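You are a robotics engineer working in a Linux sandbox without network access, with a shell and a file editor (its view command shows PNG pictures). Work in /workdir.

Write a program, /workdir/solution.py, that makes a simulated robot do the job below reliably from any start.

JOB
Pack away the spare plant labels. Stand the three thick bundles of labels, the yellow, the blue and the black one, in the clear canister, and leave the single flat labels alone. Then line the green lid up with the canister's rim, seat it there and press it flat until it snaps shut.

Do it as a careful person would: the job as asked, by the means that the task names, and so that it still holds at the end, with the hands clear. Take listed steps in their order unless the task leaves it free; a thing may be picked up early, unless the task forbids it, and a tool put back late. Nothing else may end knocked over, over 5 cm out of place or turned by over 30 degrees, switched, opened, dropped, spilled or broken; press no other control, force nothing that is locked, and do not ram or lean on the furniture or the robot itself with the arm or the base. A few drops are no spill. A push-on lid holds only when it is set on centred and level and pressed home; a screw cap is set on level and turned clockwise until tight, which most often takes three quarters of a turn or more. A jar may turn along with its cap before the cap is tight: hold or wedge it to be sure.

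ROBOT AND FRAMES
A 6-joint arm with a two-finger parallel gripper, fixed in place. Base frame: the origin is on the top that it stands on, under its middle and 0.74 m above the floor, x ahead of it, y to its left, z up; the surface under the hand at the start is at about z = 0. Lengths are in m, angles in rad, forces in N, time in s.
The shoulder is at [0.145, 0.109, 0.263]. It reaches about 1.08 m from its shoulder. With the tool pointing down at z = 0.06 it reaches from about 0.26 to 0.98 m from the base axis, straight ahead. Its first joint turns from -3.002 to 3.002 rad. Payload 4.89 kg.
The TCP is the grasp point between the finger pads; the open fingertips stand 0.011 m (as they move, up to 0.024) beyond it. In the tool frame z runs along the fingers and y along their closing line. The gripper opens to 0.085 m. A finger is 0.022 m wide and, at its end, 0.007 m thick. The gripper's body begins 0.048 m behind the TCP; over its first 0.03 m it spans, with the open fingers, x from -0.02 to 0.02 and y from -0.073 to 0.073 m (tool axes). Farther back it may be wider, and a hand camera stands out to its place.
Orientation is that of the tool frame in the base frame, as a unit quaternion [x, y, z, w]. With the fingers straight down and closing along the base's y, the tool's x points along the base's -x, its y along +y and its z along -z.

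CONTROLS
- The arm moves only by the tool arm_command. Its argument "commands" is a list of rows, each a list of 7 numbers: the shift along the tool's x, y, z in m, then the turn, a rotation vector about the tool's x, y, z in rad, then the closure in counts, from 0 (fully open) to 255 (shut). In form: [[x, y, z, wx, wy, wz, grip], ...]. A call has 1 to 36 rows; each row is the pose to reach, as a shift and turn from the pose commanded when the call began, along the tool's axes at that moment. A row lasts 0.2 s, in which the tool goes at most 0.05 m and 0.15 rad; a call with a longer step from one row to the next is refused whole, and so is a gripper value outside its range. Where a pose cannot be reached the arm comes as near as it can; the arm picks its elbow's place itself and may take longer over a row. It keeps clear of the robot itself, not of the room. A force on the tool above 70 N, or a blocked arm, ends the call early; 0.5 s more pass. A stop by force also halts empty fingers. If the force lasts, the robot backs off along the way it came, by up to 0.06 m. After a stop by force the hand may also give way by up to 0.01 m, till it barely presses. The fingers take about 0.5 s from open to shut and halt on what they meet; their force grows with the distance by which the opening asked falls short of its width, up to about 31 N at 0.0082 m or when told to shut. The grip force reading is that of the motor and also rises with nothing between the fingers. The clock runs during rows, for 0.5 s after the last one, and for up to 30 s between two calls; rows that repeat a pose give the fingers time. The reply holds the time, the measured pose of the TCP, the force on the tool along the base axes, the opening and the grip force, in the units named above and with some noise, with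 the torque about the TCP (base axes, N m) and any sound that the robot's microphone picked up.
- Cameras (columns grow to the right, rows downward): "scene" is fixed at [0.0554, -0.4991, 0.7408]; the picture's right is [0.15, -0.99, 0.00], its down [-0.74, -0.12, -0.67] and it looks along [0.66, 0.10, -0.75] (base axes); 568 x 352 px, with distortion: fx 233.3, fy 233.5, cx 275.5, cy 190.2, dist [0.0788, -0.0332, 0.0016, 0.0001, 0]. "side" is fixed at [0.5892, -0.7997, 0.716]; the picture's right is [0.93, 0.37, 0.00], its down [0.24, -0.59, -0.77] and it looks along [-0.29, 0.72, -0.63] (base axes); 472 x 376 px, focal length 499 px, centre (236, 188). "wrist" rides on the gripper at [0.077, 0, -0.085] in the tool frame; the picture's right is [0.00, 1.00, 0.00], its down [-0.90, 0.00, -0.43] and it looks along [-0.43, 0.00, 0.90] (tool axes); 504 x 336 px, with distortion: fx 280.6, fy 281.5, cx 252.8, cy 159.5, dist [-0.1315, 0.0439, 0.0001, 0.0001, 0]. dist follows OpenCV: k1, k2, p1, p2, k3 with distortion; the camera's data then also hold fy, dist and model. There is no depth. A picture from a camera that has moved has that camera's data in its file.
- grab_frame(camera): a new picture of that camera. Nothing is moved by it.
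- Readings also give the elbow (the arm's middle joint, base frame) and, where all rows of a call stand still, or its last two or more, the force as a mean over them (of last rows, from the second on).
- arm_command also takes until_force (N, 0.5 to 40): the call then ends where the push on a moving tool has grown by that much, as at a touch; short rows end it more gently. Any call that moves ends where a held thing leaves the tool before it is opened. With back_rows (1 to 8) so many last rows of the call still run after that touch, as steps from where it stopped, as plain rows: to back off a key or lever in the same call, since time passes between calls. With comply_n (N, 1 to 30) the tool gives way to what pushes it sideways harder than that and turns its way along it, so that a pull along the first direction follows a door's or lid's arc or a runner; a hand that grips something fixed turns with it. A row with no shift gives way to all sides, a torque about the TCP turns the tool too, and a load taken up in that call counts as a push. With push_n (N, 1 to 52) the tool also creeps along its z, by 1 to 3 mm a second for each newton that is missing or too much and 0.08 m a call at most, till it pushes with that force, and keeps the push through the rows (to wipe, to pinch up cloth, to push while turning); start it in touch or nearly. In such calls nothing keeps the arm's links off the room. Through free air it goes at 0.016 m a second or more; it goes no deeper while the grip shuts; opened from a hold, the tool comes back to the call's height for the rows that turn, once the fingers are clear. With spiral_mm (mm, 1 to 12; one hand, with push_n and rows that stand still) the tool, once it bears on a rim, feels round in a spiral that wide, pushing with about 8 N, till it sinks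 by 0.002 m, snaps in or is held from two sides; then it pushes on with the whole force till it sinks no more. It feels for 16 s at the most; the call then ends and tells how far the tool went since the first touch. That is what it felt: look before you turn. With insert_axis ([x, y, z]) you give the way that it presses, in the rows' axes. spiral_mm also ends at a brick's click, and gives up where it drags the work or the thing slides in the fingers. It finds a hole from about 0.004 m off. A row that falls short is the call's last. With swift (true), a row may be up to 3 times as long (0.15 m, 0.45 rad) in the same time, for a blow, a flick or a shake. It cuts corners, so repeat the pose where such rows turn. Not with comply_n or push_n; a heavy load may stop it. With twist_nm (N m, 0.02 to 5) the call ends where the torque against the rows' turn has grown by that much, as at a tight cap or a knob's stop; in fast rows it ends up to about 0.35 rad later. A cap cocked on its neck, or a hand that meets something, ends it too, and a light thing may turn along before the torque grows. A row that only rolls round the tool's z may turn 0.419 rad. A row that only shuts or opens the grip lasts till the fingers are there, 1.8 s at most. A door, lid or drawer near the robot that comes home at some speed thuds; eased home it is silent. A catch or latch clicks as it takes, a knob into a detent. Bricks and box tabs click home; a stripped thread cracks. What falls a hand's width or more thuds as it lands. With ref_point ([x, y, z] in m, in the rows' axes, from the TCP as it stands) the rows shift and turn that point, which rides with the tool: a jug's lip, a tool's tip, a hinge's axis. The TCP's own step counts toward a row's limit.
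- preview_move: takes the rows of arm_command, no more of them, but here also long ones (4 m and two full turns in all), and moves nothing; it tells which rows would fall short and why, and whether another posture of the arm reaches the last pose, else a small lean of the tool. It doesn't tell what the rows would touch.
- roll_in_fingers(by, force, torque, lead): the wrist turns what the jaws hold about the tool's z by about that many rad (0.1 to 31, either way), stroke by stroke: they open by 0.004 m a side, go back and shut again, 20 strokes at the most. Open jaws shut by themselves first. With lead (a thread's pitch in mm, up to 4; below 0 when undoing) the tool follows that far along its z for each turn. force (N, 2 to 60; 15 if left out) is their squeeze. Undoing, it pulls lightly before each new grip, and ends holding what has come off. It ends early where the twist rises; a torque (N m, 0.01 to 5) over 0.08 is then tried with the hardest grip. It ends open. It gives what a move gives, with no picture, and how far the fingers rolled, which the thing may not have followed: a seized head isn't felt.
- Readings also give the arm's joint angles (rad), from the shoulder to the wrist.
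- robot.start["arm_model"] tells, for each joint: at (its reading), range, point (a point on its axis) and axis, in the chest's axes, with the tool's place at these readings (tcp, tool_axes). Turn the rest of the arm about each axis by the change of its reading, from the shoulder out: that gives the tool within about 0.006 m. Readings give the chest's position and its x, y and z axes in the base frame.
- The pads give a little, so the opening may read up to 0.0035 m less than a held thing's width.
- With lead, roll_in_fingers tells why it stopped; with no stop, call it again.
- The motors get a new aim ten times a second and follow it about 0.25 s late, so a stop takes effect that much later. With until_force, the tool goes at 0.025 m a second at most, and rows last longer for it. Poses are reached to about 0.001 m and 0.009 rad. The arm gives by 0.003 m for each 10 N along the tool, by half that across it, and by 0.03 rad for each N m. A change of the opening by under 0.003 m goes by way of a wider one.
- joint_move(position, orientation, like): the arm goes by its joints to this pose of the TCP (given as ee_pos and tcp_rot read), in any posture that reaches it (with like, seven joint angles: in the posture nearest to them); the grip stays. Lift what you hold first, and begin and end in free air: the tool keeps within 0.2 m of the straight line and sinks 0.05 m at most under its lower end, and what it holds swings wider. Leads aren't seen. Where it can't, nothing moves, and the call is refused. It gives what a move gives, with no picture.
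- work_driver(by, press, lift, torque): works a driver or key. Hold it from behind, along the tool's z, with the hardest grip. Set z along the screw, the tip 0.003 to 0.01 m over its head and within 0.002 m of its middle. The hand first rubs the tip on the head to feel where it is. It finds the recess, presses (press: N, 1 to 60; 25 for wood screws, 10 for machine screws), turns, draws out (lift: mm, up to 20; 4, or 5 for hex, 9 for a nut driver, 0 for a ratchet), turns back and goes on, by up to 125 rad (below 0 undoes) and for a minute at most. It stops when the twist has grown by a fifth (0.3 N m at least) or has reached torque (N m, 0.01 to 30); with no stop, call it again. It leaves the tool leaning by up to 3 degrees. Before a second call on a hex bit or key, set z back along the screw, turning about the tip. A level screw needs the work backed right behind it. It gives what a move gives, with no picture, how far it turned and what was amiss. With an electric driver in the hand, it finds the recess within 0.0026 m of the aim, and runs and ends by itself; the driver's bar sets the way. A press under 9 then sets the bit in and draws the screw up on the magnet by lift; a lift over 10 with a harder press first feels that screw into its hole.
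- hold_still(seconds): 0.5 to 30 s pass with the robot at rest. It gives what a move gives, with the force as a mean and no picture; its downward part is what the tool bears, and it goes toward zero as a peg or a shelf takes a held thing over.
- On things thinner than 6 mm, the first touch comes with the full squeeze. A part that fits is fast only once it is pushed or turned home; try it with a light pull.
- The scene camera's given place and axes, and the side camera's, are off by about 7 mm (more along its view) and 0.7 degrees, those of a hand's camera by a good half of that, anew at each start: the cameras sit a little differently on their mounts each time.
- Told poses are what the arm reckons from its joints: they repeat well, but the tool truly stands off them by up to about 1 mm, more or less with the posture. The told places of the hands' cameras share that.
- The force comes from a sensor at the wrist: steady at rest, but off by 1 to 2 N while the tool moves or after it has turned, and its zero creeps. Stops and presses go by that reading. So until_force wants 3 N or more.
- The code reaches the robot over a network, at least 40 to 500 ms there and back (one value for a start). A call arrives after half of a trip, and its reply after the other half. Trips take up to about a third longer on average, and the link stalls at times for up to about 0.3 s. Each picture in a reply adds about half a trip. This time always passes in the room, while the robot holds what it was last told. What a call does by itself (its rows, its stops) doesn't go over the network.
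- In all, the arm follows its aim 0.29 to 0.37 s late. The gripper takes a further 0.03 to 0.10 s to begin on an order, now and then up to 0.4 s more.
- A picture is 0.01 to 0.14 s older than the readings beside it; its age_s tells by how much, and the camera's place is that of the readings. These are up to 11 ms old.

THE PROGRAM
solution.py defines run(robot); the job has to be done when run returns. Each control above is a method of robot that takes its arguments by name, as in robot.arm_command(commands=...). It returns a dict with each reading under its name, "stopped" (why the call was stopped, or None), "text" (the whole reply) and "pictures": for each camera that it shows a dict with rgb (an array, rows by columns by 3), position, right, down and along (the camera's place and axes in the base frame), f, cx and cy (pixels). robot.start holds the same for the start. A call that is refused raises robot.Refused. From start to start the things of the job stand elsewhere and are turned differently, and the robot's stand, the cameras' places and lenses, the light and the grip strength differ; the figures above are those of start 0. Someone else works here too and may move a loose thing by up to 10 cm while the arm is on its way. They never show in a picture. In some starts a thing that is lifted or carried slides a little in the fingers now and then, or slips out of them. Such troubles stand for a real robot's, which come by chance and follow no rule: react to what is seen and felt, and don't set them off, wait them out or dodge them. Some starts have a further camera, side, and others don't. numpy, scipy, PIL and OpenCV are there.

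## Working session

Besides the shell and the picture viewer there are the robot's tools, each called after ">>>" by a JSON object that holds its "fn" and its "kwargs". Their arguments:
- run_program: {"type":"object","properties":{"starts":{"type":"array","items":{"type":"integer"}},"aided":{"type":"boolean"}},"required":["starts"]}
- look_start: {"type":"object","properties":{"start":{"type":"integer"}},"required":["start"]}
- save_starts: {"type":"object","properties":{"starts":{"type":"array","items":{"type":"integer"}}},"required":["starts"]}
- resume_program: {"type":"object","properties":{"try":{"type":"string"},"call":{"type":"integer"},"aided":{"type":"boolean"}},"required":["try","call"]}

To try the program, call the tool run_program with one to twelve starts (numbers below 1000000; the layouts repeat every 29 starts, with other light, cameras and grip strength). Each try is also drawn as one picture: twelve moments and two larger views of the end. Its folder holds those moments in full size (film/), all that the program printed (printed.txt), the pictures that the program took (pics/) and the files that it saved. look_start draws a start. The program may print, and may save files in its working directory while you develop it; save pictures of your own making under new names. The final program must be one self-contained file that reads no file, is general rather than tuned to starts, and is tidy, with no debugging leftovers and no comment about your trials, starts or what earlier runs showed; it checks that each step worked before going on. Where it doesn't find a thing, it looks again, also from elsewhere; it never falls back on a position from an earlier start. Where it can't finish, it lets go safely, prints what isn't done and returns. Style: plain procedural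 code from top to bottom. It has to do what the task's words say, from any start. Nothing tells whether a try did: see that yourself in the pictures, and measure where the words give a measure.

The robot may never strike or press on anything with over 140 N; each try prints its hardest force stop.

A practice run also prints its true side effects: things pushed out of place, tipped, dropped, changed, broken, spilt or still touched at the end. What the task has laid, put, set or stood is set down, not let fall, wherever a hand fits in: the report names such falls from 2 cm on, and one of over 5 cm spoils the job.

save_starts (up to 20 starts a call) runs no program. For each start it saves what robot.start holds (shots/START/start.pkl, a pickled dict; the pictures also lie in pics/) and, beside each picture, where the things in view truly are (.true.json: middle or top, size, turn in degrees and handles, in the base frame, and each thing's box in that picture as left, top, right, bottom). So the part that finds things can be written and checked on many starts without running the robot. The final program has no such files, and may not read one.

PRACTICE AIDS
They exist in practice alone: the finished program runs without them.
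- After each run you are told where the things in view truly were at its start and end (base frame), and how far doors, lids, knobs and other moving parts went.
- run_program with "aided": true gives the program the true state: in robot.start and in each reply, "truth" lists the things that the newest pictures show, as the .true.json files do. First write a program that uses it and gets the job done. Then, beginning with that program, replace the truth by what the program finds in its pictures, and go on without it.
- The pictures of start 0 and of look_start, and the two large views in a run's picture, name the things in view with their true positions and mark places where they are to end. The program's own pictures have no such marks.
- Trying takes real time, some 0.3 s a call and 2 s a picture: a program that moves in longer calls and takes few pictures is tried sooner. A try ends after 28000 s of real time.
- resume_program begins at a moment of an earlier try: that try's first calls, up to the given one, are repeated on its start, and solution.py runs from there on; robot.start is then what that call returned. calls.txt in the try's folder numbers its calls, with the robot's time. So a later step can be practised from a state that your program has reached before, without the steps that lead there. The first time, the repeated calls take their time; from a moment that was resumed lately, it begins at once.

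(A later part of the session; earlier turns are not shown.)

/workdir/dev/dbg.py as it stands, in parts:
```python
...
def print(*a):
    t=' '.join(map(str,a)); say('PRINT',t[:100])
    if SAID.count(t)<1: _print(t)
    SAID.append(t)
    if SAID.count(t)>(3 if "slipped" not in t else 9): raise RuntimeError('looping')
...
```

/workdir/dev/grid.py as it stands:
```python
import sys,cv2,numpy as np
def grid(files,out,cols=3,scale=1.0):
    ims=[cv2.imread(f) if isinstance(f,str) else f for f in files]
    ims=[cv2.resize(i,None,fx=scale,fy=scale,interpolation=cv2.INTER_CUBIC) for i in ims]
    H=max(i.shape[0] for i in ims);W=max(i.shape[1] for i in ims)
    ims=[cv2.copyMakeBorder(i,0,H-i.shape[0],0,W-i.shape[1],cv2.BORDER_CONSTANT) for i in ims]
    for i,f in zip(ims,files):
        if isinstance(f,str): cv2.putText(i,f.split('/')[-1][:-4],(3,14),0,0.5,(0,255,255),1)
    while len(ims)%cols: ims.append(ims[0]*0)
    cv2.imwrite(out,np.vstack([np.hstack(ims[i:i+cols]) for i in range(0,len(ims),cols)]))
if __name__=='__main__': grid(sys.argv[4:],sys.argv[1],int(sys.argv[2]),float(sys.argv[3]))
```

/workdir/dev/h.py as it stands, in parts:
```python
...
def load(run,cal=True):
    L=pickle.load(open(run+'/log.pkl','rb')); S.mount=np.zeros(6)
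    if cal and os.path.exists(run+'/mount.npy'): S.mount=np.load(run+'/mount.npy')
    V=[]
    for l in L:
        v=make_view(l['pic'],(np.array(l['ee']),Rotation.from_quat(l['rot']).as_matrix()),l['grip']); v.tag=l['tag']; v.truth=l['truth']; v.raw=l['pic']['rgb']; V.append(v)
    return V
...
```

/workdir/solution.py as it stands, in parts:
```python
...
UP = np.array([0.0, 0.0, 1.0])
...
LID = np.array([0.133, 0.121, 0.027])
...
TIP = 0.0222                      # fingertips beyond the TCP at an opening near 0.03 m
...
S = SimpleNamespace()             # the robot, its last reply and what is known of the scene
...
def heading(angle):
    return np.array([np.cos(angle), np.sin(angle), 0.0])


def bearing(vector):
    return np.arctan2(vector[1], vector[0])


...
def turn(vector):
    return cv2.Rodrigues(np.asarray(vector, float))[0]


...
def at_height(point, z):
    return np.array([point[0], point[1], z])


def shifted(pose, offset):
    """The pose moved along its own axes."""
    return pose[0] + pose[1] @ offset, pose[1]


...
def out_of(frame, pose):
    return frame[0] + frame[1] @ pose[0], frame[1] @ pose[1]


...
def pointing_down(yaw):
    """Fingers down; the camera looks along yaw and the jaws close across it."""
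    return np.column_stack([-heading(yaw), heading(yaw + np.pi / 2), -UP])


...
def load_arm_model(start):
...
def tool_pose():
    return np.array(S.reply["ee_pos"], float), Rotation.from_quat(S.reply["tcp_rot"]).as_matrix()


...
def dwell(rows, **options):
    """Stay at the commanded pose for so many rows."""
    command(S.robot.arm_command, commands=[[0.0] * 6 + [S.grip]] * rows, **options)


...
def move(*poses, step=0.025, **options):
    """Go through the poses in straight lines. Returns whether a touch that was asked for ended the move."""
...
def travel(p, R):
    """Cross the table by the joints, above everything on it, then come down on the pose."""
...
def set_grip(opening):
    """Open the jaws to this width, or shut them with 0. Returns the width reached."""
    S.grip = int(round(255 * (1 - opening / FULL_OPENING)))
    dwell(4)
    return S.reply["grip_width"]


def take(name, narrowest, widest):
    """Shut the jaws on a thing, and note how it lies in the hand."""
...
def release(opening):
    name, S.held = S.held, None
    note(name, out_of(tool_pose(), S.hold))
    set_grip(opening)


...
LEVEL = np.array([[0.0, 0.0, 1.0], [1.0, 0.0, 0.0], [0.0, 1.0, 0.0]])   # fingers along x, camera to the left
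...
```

```bash
cd /workdir; cat src/i_lid.py src/j_run.py
```

```text
# ---------------------------------------------------------------- the lid
#
# The lid is wider than the jaws, so it is slid out over the table's edge and pinched from the side.
# Seated, it stands out too little to be carried there in such a hold. It is therefore first laid on
# the canister short of its place, lined up sideways, and then taken by its very edge and lifted home.
# S.side says from where the hand works: through which pair of walls, which way and at what slant.

LEVEL = np.array([[0.0, 0.0, 1.0], [1.0, 0.0, 0.0], [0.0, 1.0, 0.0]])   # fingers along x, camera to the left
INSET = 0.024                     # how far the lid's middle stays inside the table's edge
DEEP, SHALLOW = 0.014, 0.0035     # how far the fingertips reach over the lid in the two holds
SHORT = 0.021                     # how far short of its place it is laid
SKIRT = 0.0033                    # the thickness of its skirt
SEATED = -0.004                   # its middle above the rim when it is seated


def facing(pose, way):
    """The lid's or canister's pose, turned so that x points in through the working side, along the way."""
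    R = pose[1] @ S.side.quarter
    return pose[0], R if R[:, 0] @ way > 0 else R * [-1, -1, 1]


def note_lid(lid):
    note("lid", (lid[0], lid[1] @ S.side.quarter.T))


def halves(size):
    return np.abs(size @ S.side.quarter)[:2] / 2


def rim_frame():
    p, R = facing(S.things["canister"], S.side.way)
    return at_height(p, CANISTER[2]), R


def pinch(lid, depth, sideways=0.0):
    """The tool's pose with the leading corners of the fingertips this far over the lid's working side."""
    slant = S.side.slant
    tips = np.array([depth - halves(LID)[0] - FINGER / 2 * abs(np.sin(slant)), sideways, 0])
    return out_of(lid, (tips - TIP * heading(slant), turn(UP * slant) @ LEVEL))


def side_cost():
    """How hard it is for the level hand to work at the canister from the working side."""
    p, R = rim_frame()
    poses = [pinch((p, R @ turn([0, -0.11, 0])), 0.006), pinch(shifted((p, R), [-SHORT - 0.03, 0, 0]), 0)]
    return effort(poses + [over(*poses[1])], 0.036, SIZES) + 2 * abs(S.side.slant)


def choose_side():
    options = []
    for angle in np.arange(4) * np.pi / 2:
        for slant in np.radians(np.arange(-30, 31, 5)):
            way = S.things["canister"][1] @ heading(angle)
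            S.side = SimpleNamespace(quarter=turn(UP * angle), way=way, slant=slant)
            options.append((side_cost(), S.side))
    cost, S.side = min(options, key=first)
    if cost > 10:
        raise Trouble("there is no room to work beside the canister")


def edge_hold(lid, margin):
    """The cost of a hold on a lid that lies out over the table's edge, and that hold."""
    point, out = max(S.edges, key=lambda edge: (lid[0] - edge[0]) @ edge[1])
    for sideways in (0.0, 0.01, -0.01, 0.02, -0.02):
        hold = pinch(lid, DEEP, sideways)
        corners = placed(np.vstack(hand_parts(0.038)), hold)
        if ((corners[corners[:, 2] < 0.004] - point) @ out).min() > margin:
            poses = [hold, shifted(hold, [0, 0, -0.04])]
            return effort(poses + [over(*poses[1])], 0.036, ["lid"]) + 30 * abs(sideways), hold
    return np.inf, None


def edge_places():
    """Poses to which the lid could be slid, each with its cost and the outward direction of its edge."""
    here = S.things["lid"][0]
    for point, out in S.edges:
        for shift in np.arange(-0.2, 0.21, 0.04):
            middle = at_height(here + ((point - here) @ out - INSET) * out + shift * np.cross(out, UP), LID[2] / 2)
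            swept = np.linspace(here, middle, 20)[:, None] + box_corners(-0.35 * LID, 0.35 * LID)
            litter = np.mean((map_value(S.table, swept) > 0) & (map_value(S.bare, swept) == 0))
            length = np.linalg.norm(middle - here)
            for angle in np.radians(np.arange(-20, 61, 8)) if length < 0.6 else ():
                lid = middle, turn(UP * (bearing(-out) + angle - S.side.slant))
                yield edge_hold(lid, 0.011)[0] + 20 * litter + 6 * length + 0.5 * abs(angle), lid, out


def slide_lid():
    """Press two fingertips on the lid, turn it and draw it out over the edge, ending with both on the table."""
    cost, goal, out = min(edge_places(), key=first, default=(np.inf, None, None))
    if cost == np.inf:
        raise Trouble("the lid cannot be brought to an edge within reach")
    start = facing(S.things["lid"], goal[1][:, 0])
    swing = wrap(bearing(goal[1][:, 0]) - bearing(start[1][:, 0]))
    options = []
    for yaw in bearing(out) + np.array([0, np.pi]):
        poses = [(at_height(p, 0.04), pointing_down(angle))
                 for p, angle in ((start[0], yaw - swing), (start[0], yaw), (goal[0], yaw))]
        options.append((effort([over(*poses[0]), *poses, over(*poses[2])], 0.07, ["lid"]), poses))
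    (p0, R0), (_, R1), (p1, _) = min(options, key=first)[1]
    set_grip(0.07)
    travel(at_height(p0, 0.2), R0)
    if not confirm("lid", [look()]) or np.linalg.norm(S.things["lid"][0] - start[0]) > 0.006:
        raise Trouble("the lid is not where it was")
    move((at_height(p0, 0.06), R0))
    if not move((at_height(p0, 0.03), R0), step=0.004, until_force=5):
        raise Trouble("the fingertips did not meet the lid")
    z = tool_pose()[0][2]
    move((at_height(p0, z), R1), (at_height(p1, z), R1), step=0.01, push_n=8)
    note_lid(goal)
    move((at_height(p1, 0.08), R1), (at_height(p1, 0.2) - 0.03 * R1[:, 0], R1))
    if not confirm("lid", [look()]):
        raise Trouble("the lid did not follow the fingers")


def fetch_lid():
    """Take the lid from the side if it lies far enough out over the table's edge, or else slide it there."""
    p, R = S.things["lid"]
    way = (R @ S.side.quarter)[:, 0]
    cost, S.perch = min((edge_hold(facing((p, R), sign * way), 0.006) for sign in (1, -1)), key=first)
    if cost > 5:
        return slide_lid()
    set_grip(0.038)
    travel(*shifted(S.perch, [0, 0, -0.04]))
    pose, support = fit(LID_SHAPE, (p, R), [look()], 0.2 * ON_TABLE, NEAR)
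    if support < 0.5 or np.linalg.norm(pose[0] - p) > 0.007:
        S.things.pop("lid")
        raise Trouble("the lid is not where it was")
    move(S.perch, step=0.006)
    take("lid", 0.024, 0.031)


def put_lid_back():
    """Return the held lid to the table's edge."""
    p, R = S.perch
    travel(p + 0.05 * UP, R)
    move(S.perch, step=0.005)
    release(0.04)
    move(shifted(S.perch, [0, 0, -0.04]), step=0.01)
    S.things.pop("lid")


def lay_lid():
    """Lay the held lid on the canister, short of its place.

    It is rolled to hook its left skirt over the wall, drawn to the right until that bears, and levelled."""
    rim = rim_frame()
    travel(*pinch(shifted(rim, [-SHORT - 0.03, 0, 0.09]), DEEP))
    view = look()
    measure_hold(view, [1, 0, 0], [0, 0.1, 0.2, 0.3], [0.003, 0.003, 0.003, 0.1, 0.03, 0.03])
    view = without(view, placed(1.1 * LID_SHAPE, out_of(view.tool, S.hold)))
    pose, support = fit(CANISTER_SHAPE, S.things["canister"], [view], 0.2 * ON_TABLE)
    if support < 0.3 or np.linalg.norm(pose[0] - S.things["canister"][0]) > 0.008:
        put_lid_back()
        S.things.pop("canister")
        raise Trouble("the canister is not where it was")
    held, hand = facing(S.hold, UP), turn(UP * S.side.slant) @ LEVEL
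    hand = hand @ turn_onto(held[1][:, 1], hand[1])
    hook = shifted(held, [0.03, halves(LID)[1] - SKIRT, -LID[2] / 2])[0]
    poses = []
    for gap, z, roll in ((0.006, 0.03, 0.12), (0.006, -0.009, 0.12), (-0.002, -0.009, 0.12),
                         (-0.002, -0.009, 0.0), (0.0012, -0.01, 0.0)):
        R = turn([-roll, 0, 0]) @ hand
        poses.append(out_of(rim, (np.array([0.03 - SHORT, halves(CANISTER)[1] + gap, z]) - R @ hook, R)))
    move(poses[0], step=0.015)
    move(*poses[1:], (at_height(poses[-1][0], CANISTER[2] - 0.0045), poses[-1][1]), step=0.003)
    release(0.037)
    note_lid(shifted(rim, [-SHORT, 0, SEATED - 0.002]))
    move(shifted(tool_pose(), [0, 0, -0.035]), step=0.007)


def lid_on_rim():
    """The lid's offset from the middle of the rim, and its roll, pitch and yaw, as seen from the working side."""
    offset, R = within(rim_frame(), facing(S.things["lid"], S.side.way))
    return offset, turn_vector(R)


def inspect_lid():
    """Measure the canister and the lid that lies on it, from two heights on the working side."""
    p, R = S.things.pop("lid")
    under = at_height(p, CANISTER[2] / 2), turn(UP * bearing(R[:, 0]))
    places = [S.last["canister"], under, (under[0] + 0.018 * S.side.way, under[1])]
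    places = [pose for pose in places if np.linalg.norm(pose[0] - under[0]) < 0.06]
    note("canister", places[0])
    back = min(within(rim_frame(), (p, R))[0][0], 0.0) - 0.03
    high, low = (pinch(shifted(rim_frame(), [back, 0, z]), 0) for z in (0.055, SEATED))
    if is_level(tool_pose()[1]):
        move(high)
    else:
        travel(*high)
    views = [look()]
    move(low)
    views.append(look())
    across = np.cross(S.side.way, UP)
    lid, support = best_fit(LID_SHAPE, [(p + 0.05 * pitch * UP, turn(pitch * across) @ R) for pitch in (0, 0.14)],
                            views, np.diag([0.01, 0.01, 0.004, 0.05, 0.05, 0.03]))
    if support < 0.5:
        raise Trouble("the lid is not where it was")
    note("lid", lid)
    views = [without(view, placed(1.05 * LID_SHAPE, lid)) for view in views]
    canister, support = best_fit(CANISTER_SHAPE, places, views, 0.1 * ON_TABLE * [[5], [5], [1]])
    S.debug = support, canister
    if support < 0.3:
        raise Trouble("the canister does not show under the lid")
    note("canister", canister)


def seat_lid():
    """Take the laid lid by its edge, lift its far skirt over the wall and carry it home."""
    def hand(x, z, pitch=0.0, depth=SHALLOW):
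        R = turn([0, -pitch, 0])
        return pinch(out_of(rim, (np.array([x, sideways, z]) + R @ [half, 0, LID[2] / 2], R)), depth)

    rim, half, (offset, _) = rim_frame(), halves(LID)[0], lid_on_rim()
    face, sideways, low = offset[0] - half + 0.002, offset[1], SEATED - 0.002 - LID[2] / 2
    home = np.clip(offset[0] + 0.012, 0, 0.002) - halves(CANISTER)[0] - SHALLOW
    move(hand(face, low - 0.003, depth=-0.02))
    set_grip(0)
    move(hand(face, low - 0.003, depth=TIP - SHUT_TIP), hand(face, low, depth=-0.01), step=0.004)
    set_grip(0.036)
    move(hand(face, low), step=0.004)
    note_lid(shifted(rim, [face + half, sideways, SEATED - 0.002]))
    take("lid", 0.017, 0.031)
    move(hand(face, -0.0065, 0.105), hand(home + 0.002, -0.0065, 0.105), hand(home + 0.003, -0.0065),
         hand(home + 0.003, -0.012), hand(home + 0.002, -0.0175), step=0.003)
    release(0.036)
    note_lid(shifted(rim, [0.003, sideways, SEATED]))
    move(shifted(tool_pose(), [0, 0, -0.03]), step=0.007)


def nudge_lid():
    """Push the lid on by its near side until its far skirt drops over the wall."""
    offset, _ = lid_on_rim()
    touch = pinch(shifted(rim_frame(), [0, offset[1], -0.009]), (halves(LID) - halves(CANISTER))[0] + TIP - SHUT_TIP)
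    move(shifted(touch, [0, 0, -0.03]))
    set_grip(0)
    move(touch, shifted(touch, [0, 0, -0.03]), step=0.003)
    set_grip(0.036)


def retake_lid():
    """Take the lid off the canister again, as deeply as it stands out on the working side."""
    offset, _ = lid_on_rim()
    hold = pinch(facing(S.things["lid"], S.side.way), np.clip(-offset[0], SHALLOW, DEEP))
    move(shifted(hold, [0, 0, -0.025]))
    set_grip(0.04)
    move(hold, step=0.004)
    take("lid", 0.017, 0.031)
    move((hold[0] + 0.04 * UP, hold[1]), step=0.005)


def press_lid():
    """Press the middle of the lid, unless it stands too high to be seated."""
    p, R = S.things["canister"]
    R = pointing_down(bearing(p))
    set_grip(0)
    travel(at_height(p, 0.34), R)
    if not confirm("lid", [look()]):
        raise Trouble("the lid is not where it was")
    p, top = S.things["lid"][0], CANISTER[2] + SEATED + LID[2] / 2 + SHUT_TIP
    move((at_height(p, top + 0.02), R))
    move((at_height(p, top - 0.008), R), step=0.003, until_force=5)
    if abs(tool_pose()[0][2] - top) < 0.004:
        for force in (20, 28, 35):
            dwell(8, push_n=force)
            if S.snapped:
                break
        dwell(3, push_n=3)
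    move((at_height(p, 0.34), R))


def close():
    """One step towards the closed canister. Returns whether the lid has been pressed and has snapped shut."""
    if S.held or locate("lid")[0][2] < CANISTER[2] / 2:
        locate("canister")
        if S.held:
            lay_lid()
        else:
            choose_side()
            fetch_lid()
        return False
    if not S.snapped:
        inspect_lid()
    offset, (roll, pitch, yaw) = lid_on_rim()
    if S.snapped or S.may_press and np.abs(offset - SEATED * UP).max() < 0.005 and max(abs(roll), abs(pitch)) < 0.06:
        press_lid()
        S.may_press = False
        return S.snapped
    if abs(offset[1]) > 0.006 or abs(roll) > 0.06 or abs(yaw) > 0.09:
        retake_lid()
    elif pitch < -0.06 and offset[0] > -0.01:
        nudge_lid()
    else:
        seat_lid()
    S.may_press = True
    return False


# ---------------------------------------------------------------- the job

def draw_back():
    """Rise clear of everything, an empty hand first backing off along its fingers."""
    if not S.held and tool_pose()[0][2] < LEVEL_TRAVEL_Z - 0.02:
        move(shifted(tool_pose(), [0, 0, -0.03]), step=0.01)
    move(over(*tool_pose()))


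def let_go():
    """Set down what the hand holds, and draw back."""
    if S.held == "lid":
        put_lid_back()
    elif S.held:
        stand_on_table()
    draw_back()


def attempt(step, *arguments):
    """What a step returns, or None if it runs into trouble."""
    try:
        return step(*arguments)
    except Trouble as trouble:
        print(trouble)
        S.troubles[str(trouble)] += 1
        return None


def persist(step, *arguments):
    """Repeat a step until it reaches its goal, or the same trouble keeps coming back. Returns which."""
    S.troubles.clear()
    for _ in range(40):
        result = attempt(step, *arguments)
        if result:
            return True
        if result is None:
            attempt(draw_back)
        if any(count > (9 if "slipped" in trouble else 3) for trouble, count in S.troubles.items()):
            break
    attempt(let_go)
    return False


def run(robot):
    S.robot, S.reply, S.grip, S.held, S.snapped = robot, robot.start, 0, None, False
    S.mount, S.things, S.last, S.first, S.troubles, S.tried = np.zeros(6), {}, {}, {}, Counter(), []
    S.may_press = True
    load_arm_model(robot.start)
    missing = list(BUNDLES)
    for _ in range(3 if persist(take_stock) else 0):
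        for name in missing:
            persist(pack, name)
        missing = [name for name in BUNDLES if not is_packed(name)]
    for name in missing:
        print(f"Not done: {title(name)} does not stand in the canister.")
    if missing or not persist(close):
        print("Not done: the lid is not snapped shut.")
    else:
        print("Done: the three bundles stand in the canister, and its lid has snapped shut.")
```

```bash
cd /workdir; cat src/h_bundles.py; cat dev/dbg.py dev/mk.sh dev/ed.py dev/sum.py
```

```text
# ---------------------------------------------------------------- the bundles

OPENING = 0.046                   # of the jaws round a bundle
TOP_GRIP = 0.025                  # the most of a standing bundle's top that they can cover in the canister
FLOOR_Z = 0.004                   # the canister's floor
HALF_ROW = 0.0465                 # the bundles stand in a row across it, this far each way


def is_standing(pose):
    return abs(pose[1][2, 2]) > 0.9


def is_packed(name):
    return in_canister(name) and is_standing(S.things[name])


def grasps(pose):
    """Tool poses that take a bundle, each with a price for the work that it leaves to do.

    Only a straight hold across the wide side of its top fits into the canister."""
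    middle, axes = pose
    for k, sign in ((0, 1), (0, -1), (1, 1), (1, -1)):
        across = sign * axes[:, k]
        if abs(across[2]) > 0.6:
            continue
        down = unit(across * across[2] - UP)
        if is_standing(pose):
            head = axes[:, 2] * np.sign(axes[2, 2])
            ways = [(0, TOP_GRIP, 3 - 3 * k), (0, 0.014, 4.5 - 3 * k), (0.45, 0.028, 4), (-0.45, 0.028, 4)]
        else:
            head = np.cross(down, across)
            ways = [(0.7, 0.06, 6), (0.35, 0.065, 6.5), (0, 0.069, 7), (0.7, 0.02, 8), (0, 0.02, 9), (0, 0.118, 9)]
        for lean, depth, price in ways:
            along, tips = turn(lean * across) @ down, middle + head * (BUNDLE[2] / 2 - depth)
            if not is_standing(pose):
                tips[2] = max(tips[2] - 0.009, 0.004) + FINGER / 2 * np.sin(lean)
            yield (tips - TIP * along, np.column_stack([np.cross(across, along), across, along])), price


def best_grasp(name, pose):
    """The cost of the best way to take a bundle that has this pose, and the tool's pose for it.

    A way that was tried in vain costs more."""
    options = []
    for grasp, price in grasps(pose):
        way = [shifted(grasp, [0, 0, -back]) for back in (0.0, 0.03, 0.07, 0.14)]
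        cost = price + effort(way + [over(*way[-1])], OPENING, [name])
        cost += sum(2 for p, R in S.tried if np.linalg.norm(p - grasp[0]) < 0.006 and np.trace(R.T @ grasp[1]) > 2.9)
        if cost < np.inf:
            options.append((cost + 0.1 * abs(posture(*grasp)[5]), grasp))
    return min(options, key=first, default=(np.inf, None))


def pick_bundle(name):
    """Take a bundle, checking its place twice on the way down."""
    before = S.things[name]
    cost, grasp = best_grasp(name, before)
    if cost > 22:
        raise Trouble(f"there is no room to take the {name} bundle")
    S.tried.append(grasp)
    set_grip(OPENING)
    travel(*shifted(grasp, [0, 0, -0.14]))
    for back in (0.055, 0.0):
        if not confirm(name, [look()]):
            raise Trouble(f"the {name} bundle is not where it was")
        aim = out_of(S.things[name], within(before, grasp))
        move(shifted(aim, [0, 0, -back]), step=0.015)
    take(name, 0.021, 0.035)
    S.tried.clear()


def fits_canister():
    return abs(S.hold[1][1, 1]) > 0.95 and abs(S.hold[1][2, 2]) > 0.99


def carry(p, R):
    """Take the held bundle to a pose slowly, and no higher than what is in the way asks."""
    route = [forward(q)[:2] for q in waypoints(p, R, 0.12)]
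    load = [placed(box_corners(-BUNDLE / 2 - 0.015, BUNDLE / 2 + 0.015), S.hold)]
    z = max(tool_pose()[0][2] + 0.03, p[2])
    while z < TRAVEL_Z and effort([(at_height(place, z), axes) for place, axes in route], 0.05, load=load) > 1:
        z += 0.025
    move(*[(at_height(place, z), axes) for place, axes in route], (p, R))


def stand_on_table():
    """Set the held bundle down where it is easy to take again: upright if the hold allows it, else flat."""
    name, (offset, axes), options = S.held, S.hold, []
    spots = free_spots(tool_pose()[0])
    for size, up in zip(np.tile(BUNDLE, 2), np.vstack([axes.T, -axes.T])):
        if abs(up[1]) > 0.5 or up[2] > 0.2:
            continue
        for spot, yaw in product(spots, np.arange(0, 2 * np.pi, np.pi / 4)):
            R = turn_onto(pointing_down(yaw) @ up, UP) @ pointing_down(yaw)
            pose = at_height(spot, size / 2) - R @ offset, R
            cost = effort([pose, shifted(pose, [0, 0, -0.05]), over(*pose)], OPENING)
            if cost < np.inf:
                options.append((cost + 0.4 * np.abs(posture(*pose) - joints()).sum() + 2 * (size < 0.1), pose))
    options = [(cost + best_grasp(name, out_of(pose, S.hold))[0], pose) for cost, pose in sorted(options, key=first)[:20]]
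    if not options:
        raise Trouble("there is no free spot on the table")
    p, R = min(options, key=first)[1]
    carry(p + 0.03 * UP, R)
    move((p - 0.008 * UP, R), step=0.003, until_force=5)
    release(OPENING)
    move(shifted(tool_pose(), [0, 0, -0.05]), step=0.015)
    S.things.pop(name)


def row_frame():
    """The canister's foot, with x across its narrow way."""
    p, R = S.things["canister"]
    return at_height(p, FLOOR_Z), R @ turn(UP * np.pi / 2)


def next_slot():
    """Where along the row the next bundle goes, and how much room it has to spare there."""
    taken = sorted(within(row_frame(), S.things[name])[0][0] for name in BUNDLES if in_canister(name))
    ends = np.r_[-HALF_ROW, np.add.outer(taken, [-BUNDLE[0] / 2, BUNDLE[0] / 2]).ravel(), HALF_ROW]
    low, high = max(ends.reshape(-1, 2), key=lambda pair: pair[1] - pair[0])
    spare = high - low - BUNDLE[0]
    return low + BUNDLE[0] / 2 + min(0.004, spare / 2), spare


def put_in_canister():
    """Lower the held bundle into the next place of the row until it stands, and let go."""
    def hand(x, z, yaw):
        p, R = out_of(row_frame(), (np.array([x, 0, z]), pointing_down(yaw)))
        return p - R @ (S.hold[0] * [1, 0, 1]) + BUNDLE[2] / 2 * UP, R

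    def turning(yaw):
        qs = [posture(*hand(next_slot()[0], z, yaw)) for z in (0.0, CANISTER[2] + 0.05)]
        return strain(qs) + 0.1 * abs(qs[1][5] - joints()[5]) if strain(qs) < np.inf else np.inf

    name, before, yaw = S.held, S.things["canister"][0], min((0, np.pi), key=turning)
    carry(*hand(next_slot()[0], CANISTER[2] + 0.05, yaw))
    if not confirm("canister", [look_past_load()]) or np.linalg.norm(S.things["canister"][0] - before) > 0.008:
        S.things.pop("canister", None)
        raise Trouble("the canister is not where it was")
    slot, spare = next_slot()
    entry = slot + np.clip(spare / 2 - 0.004, 0, 0.004) + 0.002
    move(hand(entry, CANISTER[2] + 0.03, yaw))
    if move(hand(entry, 0.06, yaw), hand(slot, 0.035, yaw), step=0.01, until_force=8):
        raise Trouble("the bundle met something in the canister")
    move(hand(slot, -0.004, yaw), step=0.003, until_force=5)
    release(0.037)
    S.things[name] = at_height(S.things[name][0], FLOOR_Z + BUNDLE[2] / 2), row_frame()[1]
    move((at_height(tool_pose()[0], 0.3), tool_pose()[1]), step=0.02)
    view = look()
    for other in ("canister", *filter(in_canister, BUNDLES)):
        confirm(other, [view])


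def pack(name):
    """One step towards standing a bundle in the canister. Returns whether it stands there."""
    locate("canister")
    if S.held and fits_canister():
        put_in_canister()
    elif S.held:
        stand_on_table()
    elif locate(name) and not is_packed(name):
        pick_bundle(name)
    return bool(is_packed(name))




# ---- practice logging
import pickle, traceback, time
LOG=[]; TRUTH={}
_look=look
def _nm(name): return 'bundle' if name in BUNDLES else 'label can' if name=='canister' else 'canister lid'
def look():
    command(S.robot.arm_command, commands=[[0.0] * 6 + [S.grip]])
    r=S.robot.grab_frame(camera='wrist'); pic=r['pictures']['wrist']
    import sys; tag=sys._getframe(1).f_code.co_name
    if tag=='look_past_load': tag=sys._getframe(2).f_code.co_name
    LOG.append(dict(tag=tag,pic=pic,truth=r.get('truth'),ee=S.reply['ee_pos'],rot=S.reply['tcp_rot'],grip=S.reply['grip_width'],q=S.reply['joint angles'],things=dict(S.things),held=S.held,hold=getattr(S,'hold',None),mount=S.mount.copy(),time=S.reply['time']))
    return make_view(pic,tool_pose(),S.reply['grip_width'])
def _err(name,pose):
    T=[t for t in (LOG[-1]['truth'] or []) if _nm(name) in t['name']]
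    if not T or pose is None: return ''
    t=min(T,key=lambda t:np.linalg.norm(t['centre']-pose[0]))
    return 'e%s y%.1f t%d/%d'%(np.round(1000*(pose[0]-t['centre'])).astype(int),(np.degrees(bearing(pose[1][:,0]))-t['yaw']+90)%180-90,np.degrees(np.arccos(min(1,abs(pose[1][2,2])))),t['tilt'])
FULL=[]; CALLS=[]
def say(*a): FULL.append('%d %.0fs '%(len(LOG)-1,S.reply['time'])+' '.join(str(x) for x in a))
_rate=rate; RATED=[]
def rate(name,*a,**k):
    r=_rate(name,*a,**k); RATED.append(r); return r
_search=search; _confirm=confirm
def search(name,views):
    del RATED[:]; r=_search(name,views)
    best=sorted(RATED,key=lambda x:-x[1]); rival=[x[1] for x in best if np.linalg.norm(x[0][0]-best[0][0][0])>0.03]
    say('  search',name,len(views),r,'%.2f/%.2f'%(best[0][1] if best else 0,rival[0] if rival else 0),np.round(S.things[name][0],3) if r else '',_err(name,S.things[name]) if r else ''); return r
def confirm(name,views):
    r=_confirm(name,views); say('  confirm',name,'%.2f'%RATED[-1][1],_err(name,RATED[-1][0]),'' if r else 'LOST'); return r
def _trace(n):
    f=globals()[n]
    def g(*a,**k):
        say(n,*[x for x in a if isinstance(x,(str,int))])
        CALLS.append((n,*[x for x in a if isinstance(x,str)]))
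        if CALLS.count(CALLS[-1])>(7 if n in('pick_bundle','put_in_canister','stand_on_table','inspect_lid','seat_lid') else 5 if n in('choose_side','fetch_lid') else 3): raise RuntimeError('looping '+n)
        try: r=f(*a,**k)
        except Trouble as e: say('  TROUBLE',e); raise
        if n=='measure_hold': say('  hold',np.round(1000*S.hold[0]),_err(S.held,out_of(tool_pose(),S.hold)))
        if n=='inspect_lid':
            o,w=lid_on_rim(); T={('lid' in t['name']):t for t in LOG[-1]['truth'] or [] if 'canister' in t['name']}
            tr=np.round(1000*rim_frame()[1].T@(np.array(T[True]['centre'])-T[False]['centre']-0.092*UP),1) if len(T)==2 else ''
            say('  on rim',np.round(1000*o,1),np.round(np.degrees(w),1),'true',tr,'| lid',_err('lid',S.things['lid']),'| can %.2f'%S.debug[0],_err('canister',S.things['canister']))
        if n=='choose_side': say('  side',round(np.degrees(bearing(S.side.way))),'long' if abs(S.side.quarter[0,0])>0.5 else 'short',round(np.degrees(S.side.slant)),'%.2f'%side_cost())
        if n=='press_lid': say('  ->',S.snapped)
        return r
    globals()[n]=g
for _n in 'choose_side take_stock pick_bundle stand_on_table put_in_canister fetch_lid slide_lid lay_lid seat_lid nudge_lid retake_lid press_lid put_lid_back measure_hold inspect_lid'.split(): _trace(_n)
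_print=print; SAID=[]
def print(*a):
    t=' '.join(map(str,a)); say('PRINT',t[:100])
    if SAID.count(t)<1: _print(t)
    SAID.append(t)
    if SAID.count(t)>(3 if "slipped" not in t else 9): raise RuntimeError('looping')
_run=run
def run(robot):
    try: _run(robot)
    except Exception: _print(traceback.format_exc()[-120:]); say(traceback.format_exc())
    finally:
        pickle.dump(LOG,open('log.pkl','wb')); open('trace.txt','w').write('\n'.join(FULL)+'\n')
cd /workdir; cat src/*.py dev/dbg.py > solution.py; python3 -c "import ast;ast.parse(open('solution.py').read())"; cat src/*.py | wc -l
def sub(f,a,b):
    f='/workdir/src/'+[x for x in __import__('os').listdir('/workdir/src') if x.startswith(f)][0] if '/' not in f else f
    s=open(f).read(); assert s.count(a)==1,(f,a,s.count(a)); open(f,'w').write(s.replace(a,b))

def cut(f,a,b,new):
    f='/workdir/src/'+[x for x in __import__('os').listdir('/workdir/src') if x.startswith(f)][0]
    s=open(f).read(); i=s.index(a); j=s.index(b,i) if b else len(s); open(f,'w').write(s[:i]+new+s[j:])
import sys,glob,re
pat=sys.argv[2] if len(sys.argv)>2 else r'TROUBLE|LOST|False|side|on rim|->|stand_on|nudge|retake|slide_lid|search \w+ [34] '
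for d in sorted(glob.glob('/workdir/runs/%s_*'%sys.argv[1]),key=lambda r:int(r.split('start')[1])):
    print('==',d.split('/')[-1]); last=None
    for l in open(d+'/trace.txt'):
        l=l.rstrip()
        if re.search(pat,l) and l!=last and 'choose_side' not in l and 'measure_hold' not in l: print(re.sub(r' +',' ',l)[:170])
        last=l
```

```bash
cd /workdir; cat dev/x1.py; cat dev/h.py; cat dev/t15.py; ls runs | tail -30; cat runs/049_start15/trace.txt | head -60
```

```text
def run(robot):
    S.robot, S.reply, S.grip, S.held, S.snapped = robot, robot.start, 144, None, False
    print(robot.start['joint angles'], robot.start['ee_pos'], robot.start['wrist_force'], robot.start['elbow'])
    for k in range(4):
        r=robot.arm_command(commands=[[0,0,-0.004,0,0,0,144],[0,0,-0.008,0,0,0,144],[0,0,-0.008,0,0,0,144]])
        print(r['joint angles'], r['ee_pos'], r['wrist_force'], r['stopped'])
        if r['stopped']: break
    robot.grab_frame(camera='scene')
import pickle,glob,sys,time,os
sys.path.insert(0,'/workdir/dev')
for f in sorted(glob.glob('/workdir/src/*.py')): exec(compile(open(f).read(),f,'exec'))
from grid import grid as montage
RUNS=sorted(glob.glob('/workdir/runs/018_*')+glob.glob('/workdir/runs/025_*'),key=lambda r:int(r.split('start')[1]))
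def load(run,cal=True):
    L=pickle.load(open(run+'/log.pkl','rb')); S.mount=np.zeros(6)
    if cal and os.path.exists(run+'/mount.npy'): S.mount=np.load(run+'/mount.npy')
    V=[]
    for l in L:
        v=make_view(l['pic'],(np.array(l['ee']),Rotation.from_quat(l['rot']).as_matrix()),l['grip']); v.tag=l['tag']; v.truth=l['truth']; v.raw=l['pic']['rgb']; V.append(v)
    return V
def truths(V,name):
    out=[]
    for v in V:
        for t in v.truth or []:
            if name in t['name'] and all(np.linalg.norm(np.array(t['centre'])-o['centre'])>0.01 for o in out): out.append(t)
    return out
def bgr(v): return np.ascontiguousarray(v.raw[...,::-1])
np.set_printoptions(suppress=True,linewidth=200)
def tpose(t): return np.array(t['centre'],float),turn(UP*np.radians(t['yaw']))
def yaw_of(pose): return np.degrees(bearing(pose[1][:,0]))
def err(pose,t,per=180): return np.r_[(pose[0]-t['centre'])*1000,(yaw_of(pose)-t["yaw"]+per/2)%per-per/2]
def draw(v,items,k=2):
    im=cv2.resize(bgr(v),None,fx=k,fy=k,interpolation=cv2.INTER_CUBIC)
    for shape,pose in items:
        for p in project(v,edge_points(v,shape,pose,5)[0]):
            cv2.circle(im,(int((p[0]+.5)*k),int((p[1]+.5)*k)),0,(255,0,255),1)
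    return im
S.mount=np.zeros(6); S.tried=[]; S.last={}; S.first={}; S.snapped=False
load_arm_model(pickle.load(open('/workdir/shots/1/start.pkl','rb')))
def stock(run,at=None):
    L=pickle.load(open(run+'/log.pkl','rb')); V=load(run,False)
    S.mount=L[17]['mount']; S.things=dict(L[17]['things']); S.last=dict(S.things); S.first={}; S.held=None
    S.wood=table_colour(V[:14]); map_table(V[:17]); map_clutter(V[:17]); S.first_views=V[:17]
    if at is not None:
        S.things=dict(L[at]['things']); S.reply={'ee_pos':L[at]['ee'],'tcp_rot':L[at]['rot'],'joint angles':L[at]['q']}
    return L,V
exec(open('/workdir/dev/h.py').read())
import json
S.heights=np.zeros((338,475)); S.table=np.zeros((338,475),np.uint8)
for s in range(29):
    T=[t for f in glob.glob('shots/%d/**/*.true.json'%s,recursive=True) for t in (lambda d:d if isinstance(d,list) else d.get('things',d))(json.load(open(f)))]
    c=[t for t in T if 'label can' in t['name']]
    S.things={'canister':tpose(c[0])}; t=time.time()
    try: choose_side()
    except Trouble as e: print(s,e); continue
    print(s,'%.2f'%side_cost(),'long' if abs(S.side.quarter[0,0])>0.5 else 'short',round(np.degrees(S.side.slant)),np.round(posture(*pinch(rim_frame(),0))[[0,2,4]],2),end=' | ' if s%2==0 else '\n')
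print(time.time()-t)
043_start6
043_start9
044_start14
045_start14
046_start3
047_start3
048_start10
048_start11
048_start12
048_start13
048_start15
048_start5
048_start7
048_start8
049_start12
049_start15
049_start16
049_start17
049_start18
049_start19
049_start20
049_start21
050_start15
051_start15
052_start15
053_start15
054_start15
055_start15
056_start20
057_start16
-1 0s take_stock
13 52s   search canister 14 True 0.68/0.34 [ 0.453 -0.436  0.092] e[ 3 -1  0] y0.0 t0/0
13 52s   search lid 14 True 0.62/0.06 [ 0.596 -0.042  0.014] 
16 87s   confirm lid 0.61 e[ 1 -1 -1] y0.2 t0/0 
16 87s   confirm canister 0.66 e[ 3 -1  0] y0.4 t0/0 
16 87s   search yellow 17 True 0.73/0.34 [ 0.456 -0.092  0.069] e[ 1 -1  0] y-0.1 t0/0
16 87s   search blue 17 True 0.77/0.49 [ 0.573 -0.221  0.069] e[2 0 0] y-2.6 t0/0
16 87s   search black 17 True 0.85/0.31 [ 0.312 -0.268  0.069] e[ 2 -1  0] y0.1 t0/0
16 87s pick_bundle yellow
17 113s   confirm yellow 0.84 e[2 0 0] y1.0 t0/0 
18 117s   confirm yellow 0.75 e[2 0 0] y1.1 t0/0 
18 121s put_in_canister
19 129s   confirm canister 0.58 e[3 0 0] y-0.2 t0/0 
20 148s   confirm canister 0.54 e[2 0 0] y-0.4 t0/0 
20 148s   confirm yellow 0.73 e[ 3 -1  0] y-0.6 t0/0 
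20 148s pick_bundle blue
21 157s   confirm blue 0.77 e[2 0 0] y0.1 t0/0 
22 160s   confirm blue 0.76 e[2 1 0] y-0.1 t0/0 
22 165s put_in_canister
23 171s   confirm canister 0.61 e[ 3 -1  0] y-0.2 t0/0 
24 190s   confirm canister 0.45 e[ 2 -1  0] y0.3 t0/0 
24 190s   confirm yellow 0.75 e[ 3 -1  0] y-0.3 t0/0 
24 190s   confirm blue 0.79 e[ 3 -1  0] y-0.2 t0/0 
24 190s pick_bundle black
25 200s   confirm black 0.81 e[3 0 0] y0.1 t0/0 
26 204s   confirm black 0.84 e[3 0 0] y0.0 t0/0 
26 208s put_in_canister
27 214s   confirm canister 0.62 e[ 3 -1  0] y-0.5 t0/0 
28 233s   confirm canister 0.50 e[2 0 0] y-0.7 t0/0 
28 233s   confirm yellow 0.68 e[ 3 -1  0] y0.4 t0/0 
28 233s   confirm blue 0.67 e[ 3 -1  0] y-0.4 t0/0 
28 233s   confirm black 0.86 e[ 3 -2  0] y-0.1 t0/0 
28 233s choose_side
28 233s   side 24 long 0 0.00
28 233s fetch_lid
28 233s slide_lid
29 250s   confirm lid 0.51 e[ 0 -2 -1] y-0.1 t0/0 
30 271s   confirm lid 0.53 e[ 0  0 -1] y0.4 t0/0 
30 271s choose_side
30 271s   side 24 long 0 0.00
30 271s fetch_lid
31 290s lay_lid
31 294s   TROUBLE the lid slipped out
31 294s PRINT the lid slipped out
34 314s   search lid 3 False 0.00/0.00  
48 373s   search lid 14 False 0.11/0.06  
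48 373s   confirm canister 0.45 e[2 0 0] y0.3 t0/0 
48 373s   confirm yellow 0.71 e[ 3 -1  0] y-0.8 t0/0 
48 373s   confirm blue 0.59 e[ 2 -1  0] y-1.1 t0/0 
48 373s   confirm black 0.59 e[ 2 -1  0] y1.4 t0/0 
48 373s PRINT the lid is not to be seen
48 378s PRINT the held thing left the tool; the commanded pose is now the measured one
51 396s   search lid 3 False 0.00/0.00  
65 456s   search lid 14 False 0.42/0.07  
65 456s   confirm canister 0.62 e[ 2 -1  0] y0.6 t0/0 
65 456s   confirm yellow 0.87 e[ 3 -1  0] y-0.5 t0/0 
65 456s   confirm blue 0.78 e[ 2 -1  0] y-0.4 t0/0 
65 456s   confirm black 0.81 e[ 3 -1  0] y1.2 t0/0 
65 456s PRINT the lid is not to be seen
68 479s   search lid 3 False 0.00/0.00  
```

```bash
cd /workdir; python3 - <<'E'
import json,glob
d=json.load(open(glob.glob('shots/0/pics/*wrist*.true.json')[0])) if glob.glob('shots/0/pics/*wrist*.true.json') else None
for f in glob.glob('shots/0/**/*scene*.true.json',recursive=True)[:1]:
    d=json.load(open(f))
    for t in (d if isinstance(d,list) else d.get('things',d)):
        if 'canister' in t['name']: print(t)
E
cat dev/show.py dev/ov2.py; cat runs/049_start15/calls.txt | sed -n 140,160p | cut -c1-160
```

```text
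{'name': 'label canister', 'centre': [0.363, -0.44, 0.092], 'size': [0.124, 0.112, 0.184], 'yaw': 174.0, 'tilt': 0, 'foot_top_z': [0.0, 0.184], 'box': [245, 221, 293, 290]}
import sys,pickle,cv2
sys.path.insert(0,'dev'); from grid import grid
L=pickle.load(open(sys.argv[1]+'/log.pkl','rb'))
idx=eval(sys.argv[2]); ims=[]
for i in idx:
    im=L[i]['pic']['rgb'][...,::-1].copy(); cv2.putText(im,'%d %s'%(i,L[i]['tag']),(3,14),0,0.5,(0,255,255),1); ims.append(im)
grid(ims,'out/a.png',int(sys.argv[3]) if len(sys.argv)>3 else 3,float(sys.argv[4]) if len(sys.argv)>4 else 1)
# usage: ov2.py "[(run,idx),...]" cols scale : true lid and canister
exec(open('/workdir/dev/h.py').read())
ims=[]
for run,i in eval(sys.argv[1]):
    run='runs/'+run; L=pickle.load(open(run+'/log.pkl','rb')); V=load(run,False); S.mount=L[i]['mount']
    items=[(SHAPES['lid' if 'lid' in t['name'] else 'canister'],tpose(t)) for t in L[i]['truth'] if 'canister' in t['name']]
    im=cv2.resize(bgr(V[i]),None,fx=2,fy=2,interpolation=cv2.INTER_CUBIC)
    for shape,pose in items:
        for p in project(V[i],edge_points(V[i],shape,pose,7)[0]): cv2.circle(im,(int((p[0]+.5)*2),int((p[1]+.5)*2)),1,(255,0,255),-1)
    im=im[60:620,:700]; cv2.putText(im,'%s %d'%(run[5:],i),(3,24),0,0.8,(0,255,255),2); ims.append(im)
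montage(ims,'out/a.png',int(sys.argv[2]),float(sys.argv[3]))
140 271.0 s arm_command
141 271.2 s grab_frame
142 274.2 s arm_command
143 276.9 s arm_command
144 278.9 s joint_move
145 280.7 s joint_move
146 284.3 s arm_command
147 285.4 s arm_command
148 285.6 s grab_frame
149 288.2 s arm_command
150 290.1 s arm_command
151 293.7 s arm_command
152 294.9 s arm_command
153 298.1 s joint_move
154 301.1 s joint_move
155 302.2 s arm_command
156 302.4 s grab_frame
157 304.8 s joint_move
158 307.1 s joint_move
159 308.1 s arm_command
160 308.4 s grab_frame
```

```bash
cd /workdir; cat > dev/x2.py <<'E'


import pickle
np.set_printoptions(suppress=True,precision=1)
def tp(t): return np.array(t['centre'],float),turn(UP*np.radians(t['yaw']))
def tell(tag,cam='scene'):
    r=S.robot.grab_frame(camera=cam); T={('lid' in t['name']):t for t in r['truth'] if 'canister' in t['name']}
    if False in T: S.C=T[False]
    if True in T: S.L=T[True]
    c=tp(S.C)
    print(tag,len(T),'can',S.C['centre'],S.C['yaw'],S.C['tilt'],'| lid',1000*c[1].T@(np.array(S.L['centre'])-at_height(c[0],0.18)),round((S.L['yaw']-S.C['yaw']+90)%180-90,1),S.L['tilt'],'F',np.array(S.reply['wrist_force']),S.reply.get('heard'))
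def setup(robot,run,i,start,grip):
    S.robot, S.reply, S.grip, S.held, S.snapped = robot, robot.start, grip, None, False
    load_arm_model(pickle.load(open('/workdir/shots/%d/start.pkl'%start,'rb')))
    L=pickle.load(open('/workdir/runs/%s/log.pkl'%run,'rb')); S.things=dict(L[i]['things']); S.last=dict(S.things); S.mount=L[i]['mount']
def lay(robot):
    p,R=tool_pose(); lid=S.things['lid']
    q=min((turn(UP*k*np.pi/2) for k in range(4)),key=lambda Q:-(lid[1]@Q)[:,0]@R[:,2]); half=np.abs(LID@q)/2
    phi=np.radians(20); mid=np.array([0.0143-half[0],half[1]-0.0143,0])
    hold=out_of((lid[0],lid[1]@q),(mid+(0.01875-TIP)*heading(phi),turn(UP*phi)@LEVEL))
    move(shifted((p,R),[0,0,-0.02]),shifted(hold,[0,0,-0.06])); move(hold,step=0.006); take('lid',0.02,0.031); print(S.reply['grip_width'])
    c=S.things['canister']; Rc=c[1] if c[1][:,0]@heading(0.4)>0 else c[1]*[-1,-1,1]
    goal=out_of((at_height(c[0],0.184+0.0135),Rc),(np.array([0,0.009,0]),turn(-UP*phi)@q.T))
    R=goal[1]@S.hold[1].T; p=goal[0]-R@S.hold[0]
    travel(p+0.03*UP,R); tell('above')
    print(move((p-0.006*UP,R),step=0.003,until_force=3),1000*(tool_pose()[0]-p)); tell('touch')
    release(0.04); tell('released')
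    move(shifted(tool_pose(),[0,0,-0.07]),step=0.007); tell('backed')
    set_grip(0.075)
    travel(at_height(goal[0],0.33),pointing_down(bearing(goal[0]))); tell('top','wrist')
def run(robot):
    setup(robot,'049_start15',31,15,141)
    lay(robot)
E
cat src/*.py dev/x2.py > solution.py
```

```text
(no output)
```

>>> {"fn": "resume_program", "kwargs": {"try": "runs/049_start15", "call": 148, "aided": true}}

```text
start 15: the program ran to its end; ended at 324 s after 21 calls; force stops 0; side effects: none; picture: runs/058_start15/film.png
truly, at the start (base frame, m): bundle of plant labels middle [0.455, -0.091, 0.069], turned 151.0 degrees; label canister middle [0.45, -0.435, 0.092], turned 26.0 degrees; bundle of plant labels middle [0.31, -0.267, 0.069], turned -28.0 degrees; bundle of plant labels middle [0.571, -0.221, 0.069], turned -10.0 degrees
truly, at the end (base frame, m): bundle of plant labels middle [0.464, -0.46, 0.073], turned 116.0 degrees; label canister middle [0.451, -0.435, 0.092], turned 26.0 degrees; bundle of plant labels middle [0.439, -0.408, 0.073], turned -65.0 degrees; bundle of plant labels middle [0.452, -0.435, 0.073], turned -64.0 degrees; canister lid middle [0.449, -0.439, 0.198], turned 179.0 degrees; marker cap middle [0.528, -0.532, 0.01], turned 131.0 degrees; wooden dibber middle [0.56, -0.373, 0.007], turned -141.0 degrees; plant label middle [0.392, -0.272, 0.001], turned 133.0 degrees; plant label middle [0.413, -0.246, 0.001], turned 140.0 degrees; plant label middle [0.433, -0.22, 0.001], turned 133.0 degrees; plant label middle [0.454, -0.194, 0.001], turned 138.0 degrees; seed packet middle [0.441, -0.715, 0.02], turned 140.0 degrees; sponge middle [0.739, -0.371, 0.016]
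0.0266
above 2 can [0.451, -0.435, 0.092] 25.0 0 | lid [-3.5 -2.8 47. ] -26.0 1 F [-5.   2.5 -3.7] None
True [-0.   0.2  0.5]
touch 2 can [0.451, -0.435, 0.092] 26.0 0 | lid [-3.6 -2.7 18. ] -27.0 0 F [ 0.6 -0.2 -0.2] None
released 2 can [0.451, -0.435, 0.092] 26.0 0 | lid [-3.6 -2.7 18. ] -27.0 0 F [0.5 0.2 0. ] None
backed 2 can [0.451, -0.435, 0.092] 26.0 0 | lid [-3.6 -2.7 18. ] -27.0 0 F [ 0.3  0.3 -0.4] None
top 2 can [0.451, -0.435, 0.092] 26.0 0 | lid [-3.6 -2.7 18. ] -27.0 0 F [ 2.4  1.8 -0.6] None
```

```bash
cd /workdir; tail -3 runs/058_start15/calls.txt; cat > dev/x3.py <<'E'
def run(robot):
    setup(robot,'049_start15',31,15,30); tell('start'); c=tp(S.C); l=tp(S.L)
    p,R=tool_pose(); p=at_height(l[0],0.26)
    move((p,R)); print(move((at_height(p,0.215),R),step=0.004,until_force=4),tool_pose()[0][2]); tell('touch')
    z=tool_pose()[0][2]; sw=np.radians((S.C['yaw']-S.L['yaw']+90)%180-90)
    for a,b in ((0.4,0.6),(0.7,1),(0.85,1),(1,1)):
        move((at_height(p+b*(c[0]-p),tool_pose()[0][2]),turn(UP*sw*a)@R),step=0.01,push_n=4); tell('turn %.2f z %.4f'%(a,tool_pose()[0][2]))
    dwell(8,push_n=4); tell('dwell z %.4f'%tool_pose()[0][2])
    move((at_height(p,0.33),R)); tell('up','wrist')
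E
cat src/*.py dev/x2.py dev/x3.py > solution.py
```

```text
167 321.5 s joint_move
168 323.1 s arm_command
169 323.4 s grab_frame
```

>>> {"fn": "resume_program", "kwargs": {"try": "runs/058_start15", "call": 169, "aided": true}}

```text
start 15: the program ran to its end; ended at 343 s after 16 calls; force stops 0; side effects: none; picture: runs/059_start15/film.png
truly, at the start (base frame, m): bundle of plant labels middle [0.455, -0.091, 0.069], turned 151.0 degrees; label canister middle [0.45, -0.435, 0.092], turned 26.0 degrees; bundle of plant labels middle [0.31, -0.267, 0.069], turned -28.0 degrees; bundle of plant labels middle [0.571, -0.221, 0.069], turned -10.0 degrees
truly, at the end (base frame, m): bundle of plant labels middle [0.47, -0.459, 0.073], turned 117.0 degrees; label canister middle [0.457, -0.435, 0.092], turned 27.0 degrees; bundle of plant labels middle [0.444, -0.408, 0.073], turned -64.0 degrees; bundle of plant labels middle [0.458, -0.434, 0.073], turned -63.0 degrees; canister lid middle [0.448, -0.435, 0.187], turned -153.0 degrees; marker cap middle [0.528, -0.532, 0.01], turned 131.0 degrees; garden marker middle [0.487, -0.567, 0.009], turned 131.0 degrees; wooden dibber middle [0.56, -0.373, 0.007], turned -141.0 degrees; plant label middle [0.392, -0.272, 0.001], turned 133.0 degrees; plant label middle [0.413, -0.246, 0.001], turned 140.0 degrees; plant label middle [0.433, -0.22, 0.001], turned 133.0 degrees; plant label middle [0.454, -0.194, 0.001], turned 138.0 degrees; seed packet middle [0.441, -0.715, 0.02], turned 140.0 degrees; seed packet middle [0.129, -0.395, 0.001], turned -49.0 degrees; sponge middle [0.739, -0.371, 0.016]
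start 2 can [0.451, -0.435, 0.092] 26.0 0 | lid [-27.4  14.5   6. ] -2.0 11 F [ 2.4  1.2 -1.2] None
True 0.2198
touch 2 can [0.451, -0.435, 0.092] 26.0 0 | lid [-27.4  14.5   6. ] -2.0 11 F [0.1 0.  0.9] None
turn 0.40 z 0.2198 2 can [0.451, -0.435, 0.092] 26.0 0 | lid [-12.6   6.1   7. ] -1.0 10 F [-1.9  0.9  2.6] None
turn 0.70 z 0.2206 2 can [0.456, -0.435, 0.092] 27.0 0 | lid [-7.6  2.7  7. ] 0.0 10 F [-2.2 -0.9  3.1] None
turn 0.85 z 0.2205 2 can [0.456, -0.435, 0.092] 27.0 0 | lid [-7.6  2.7  7. ] 0.0 10 F [-1.  -1.3  3.9] None
turn 1.00 z 0.2205 2 can [0.456, -0.435, 0.092] 27.0 0 | lid [-7.1  3.6  7. ] 0.0 10 F [-1.7 -1.   4. ] None
dwell z 0.2205 2 can [0.457, -0.435, 0.092] 27.0 0 | lid [-8.   4.1  7. ] 0.0 10 F [-1.4 -0.7  3.9] None
up 2 can [0.457, -0.435, 0.092] 27.0 0 | lid [-8.   4.1  7. ] 0.0 10 F [-0.2  0.2 -0.6] None
```

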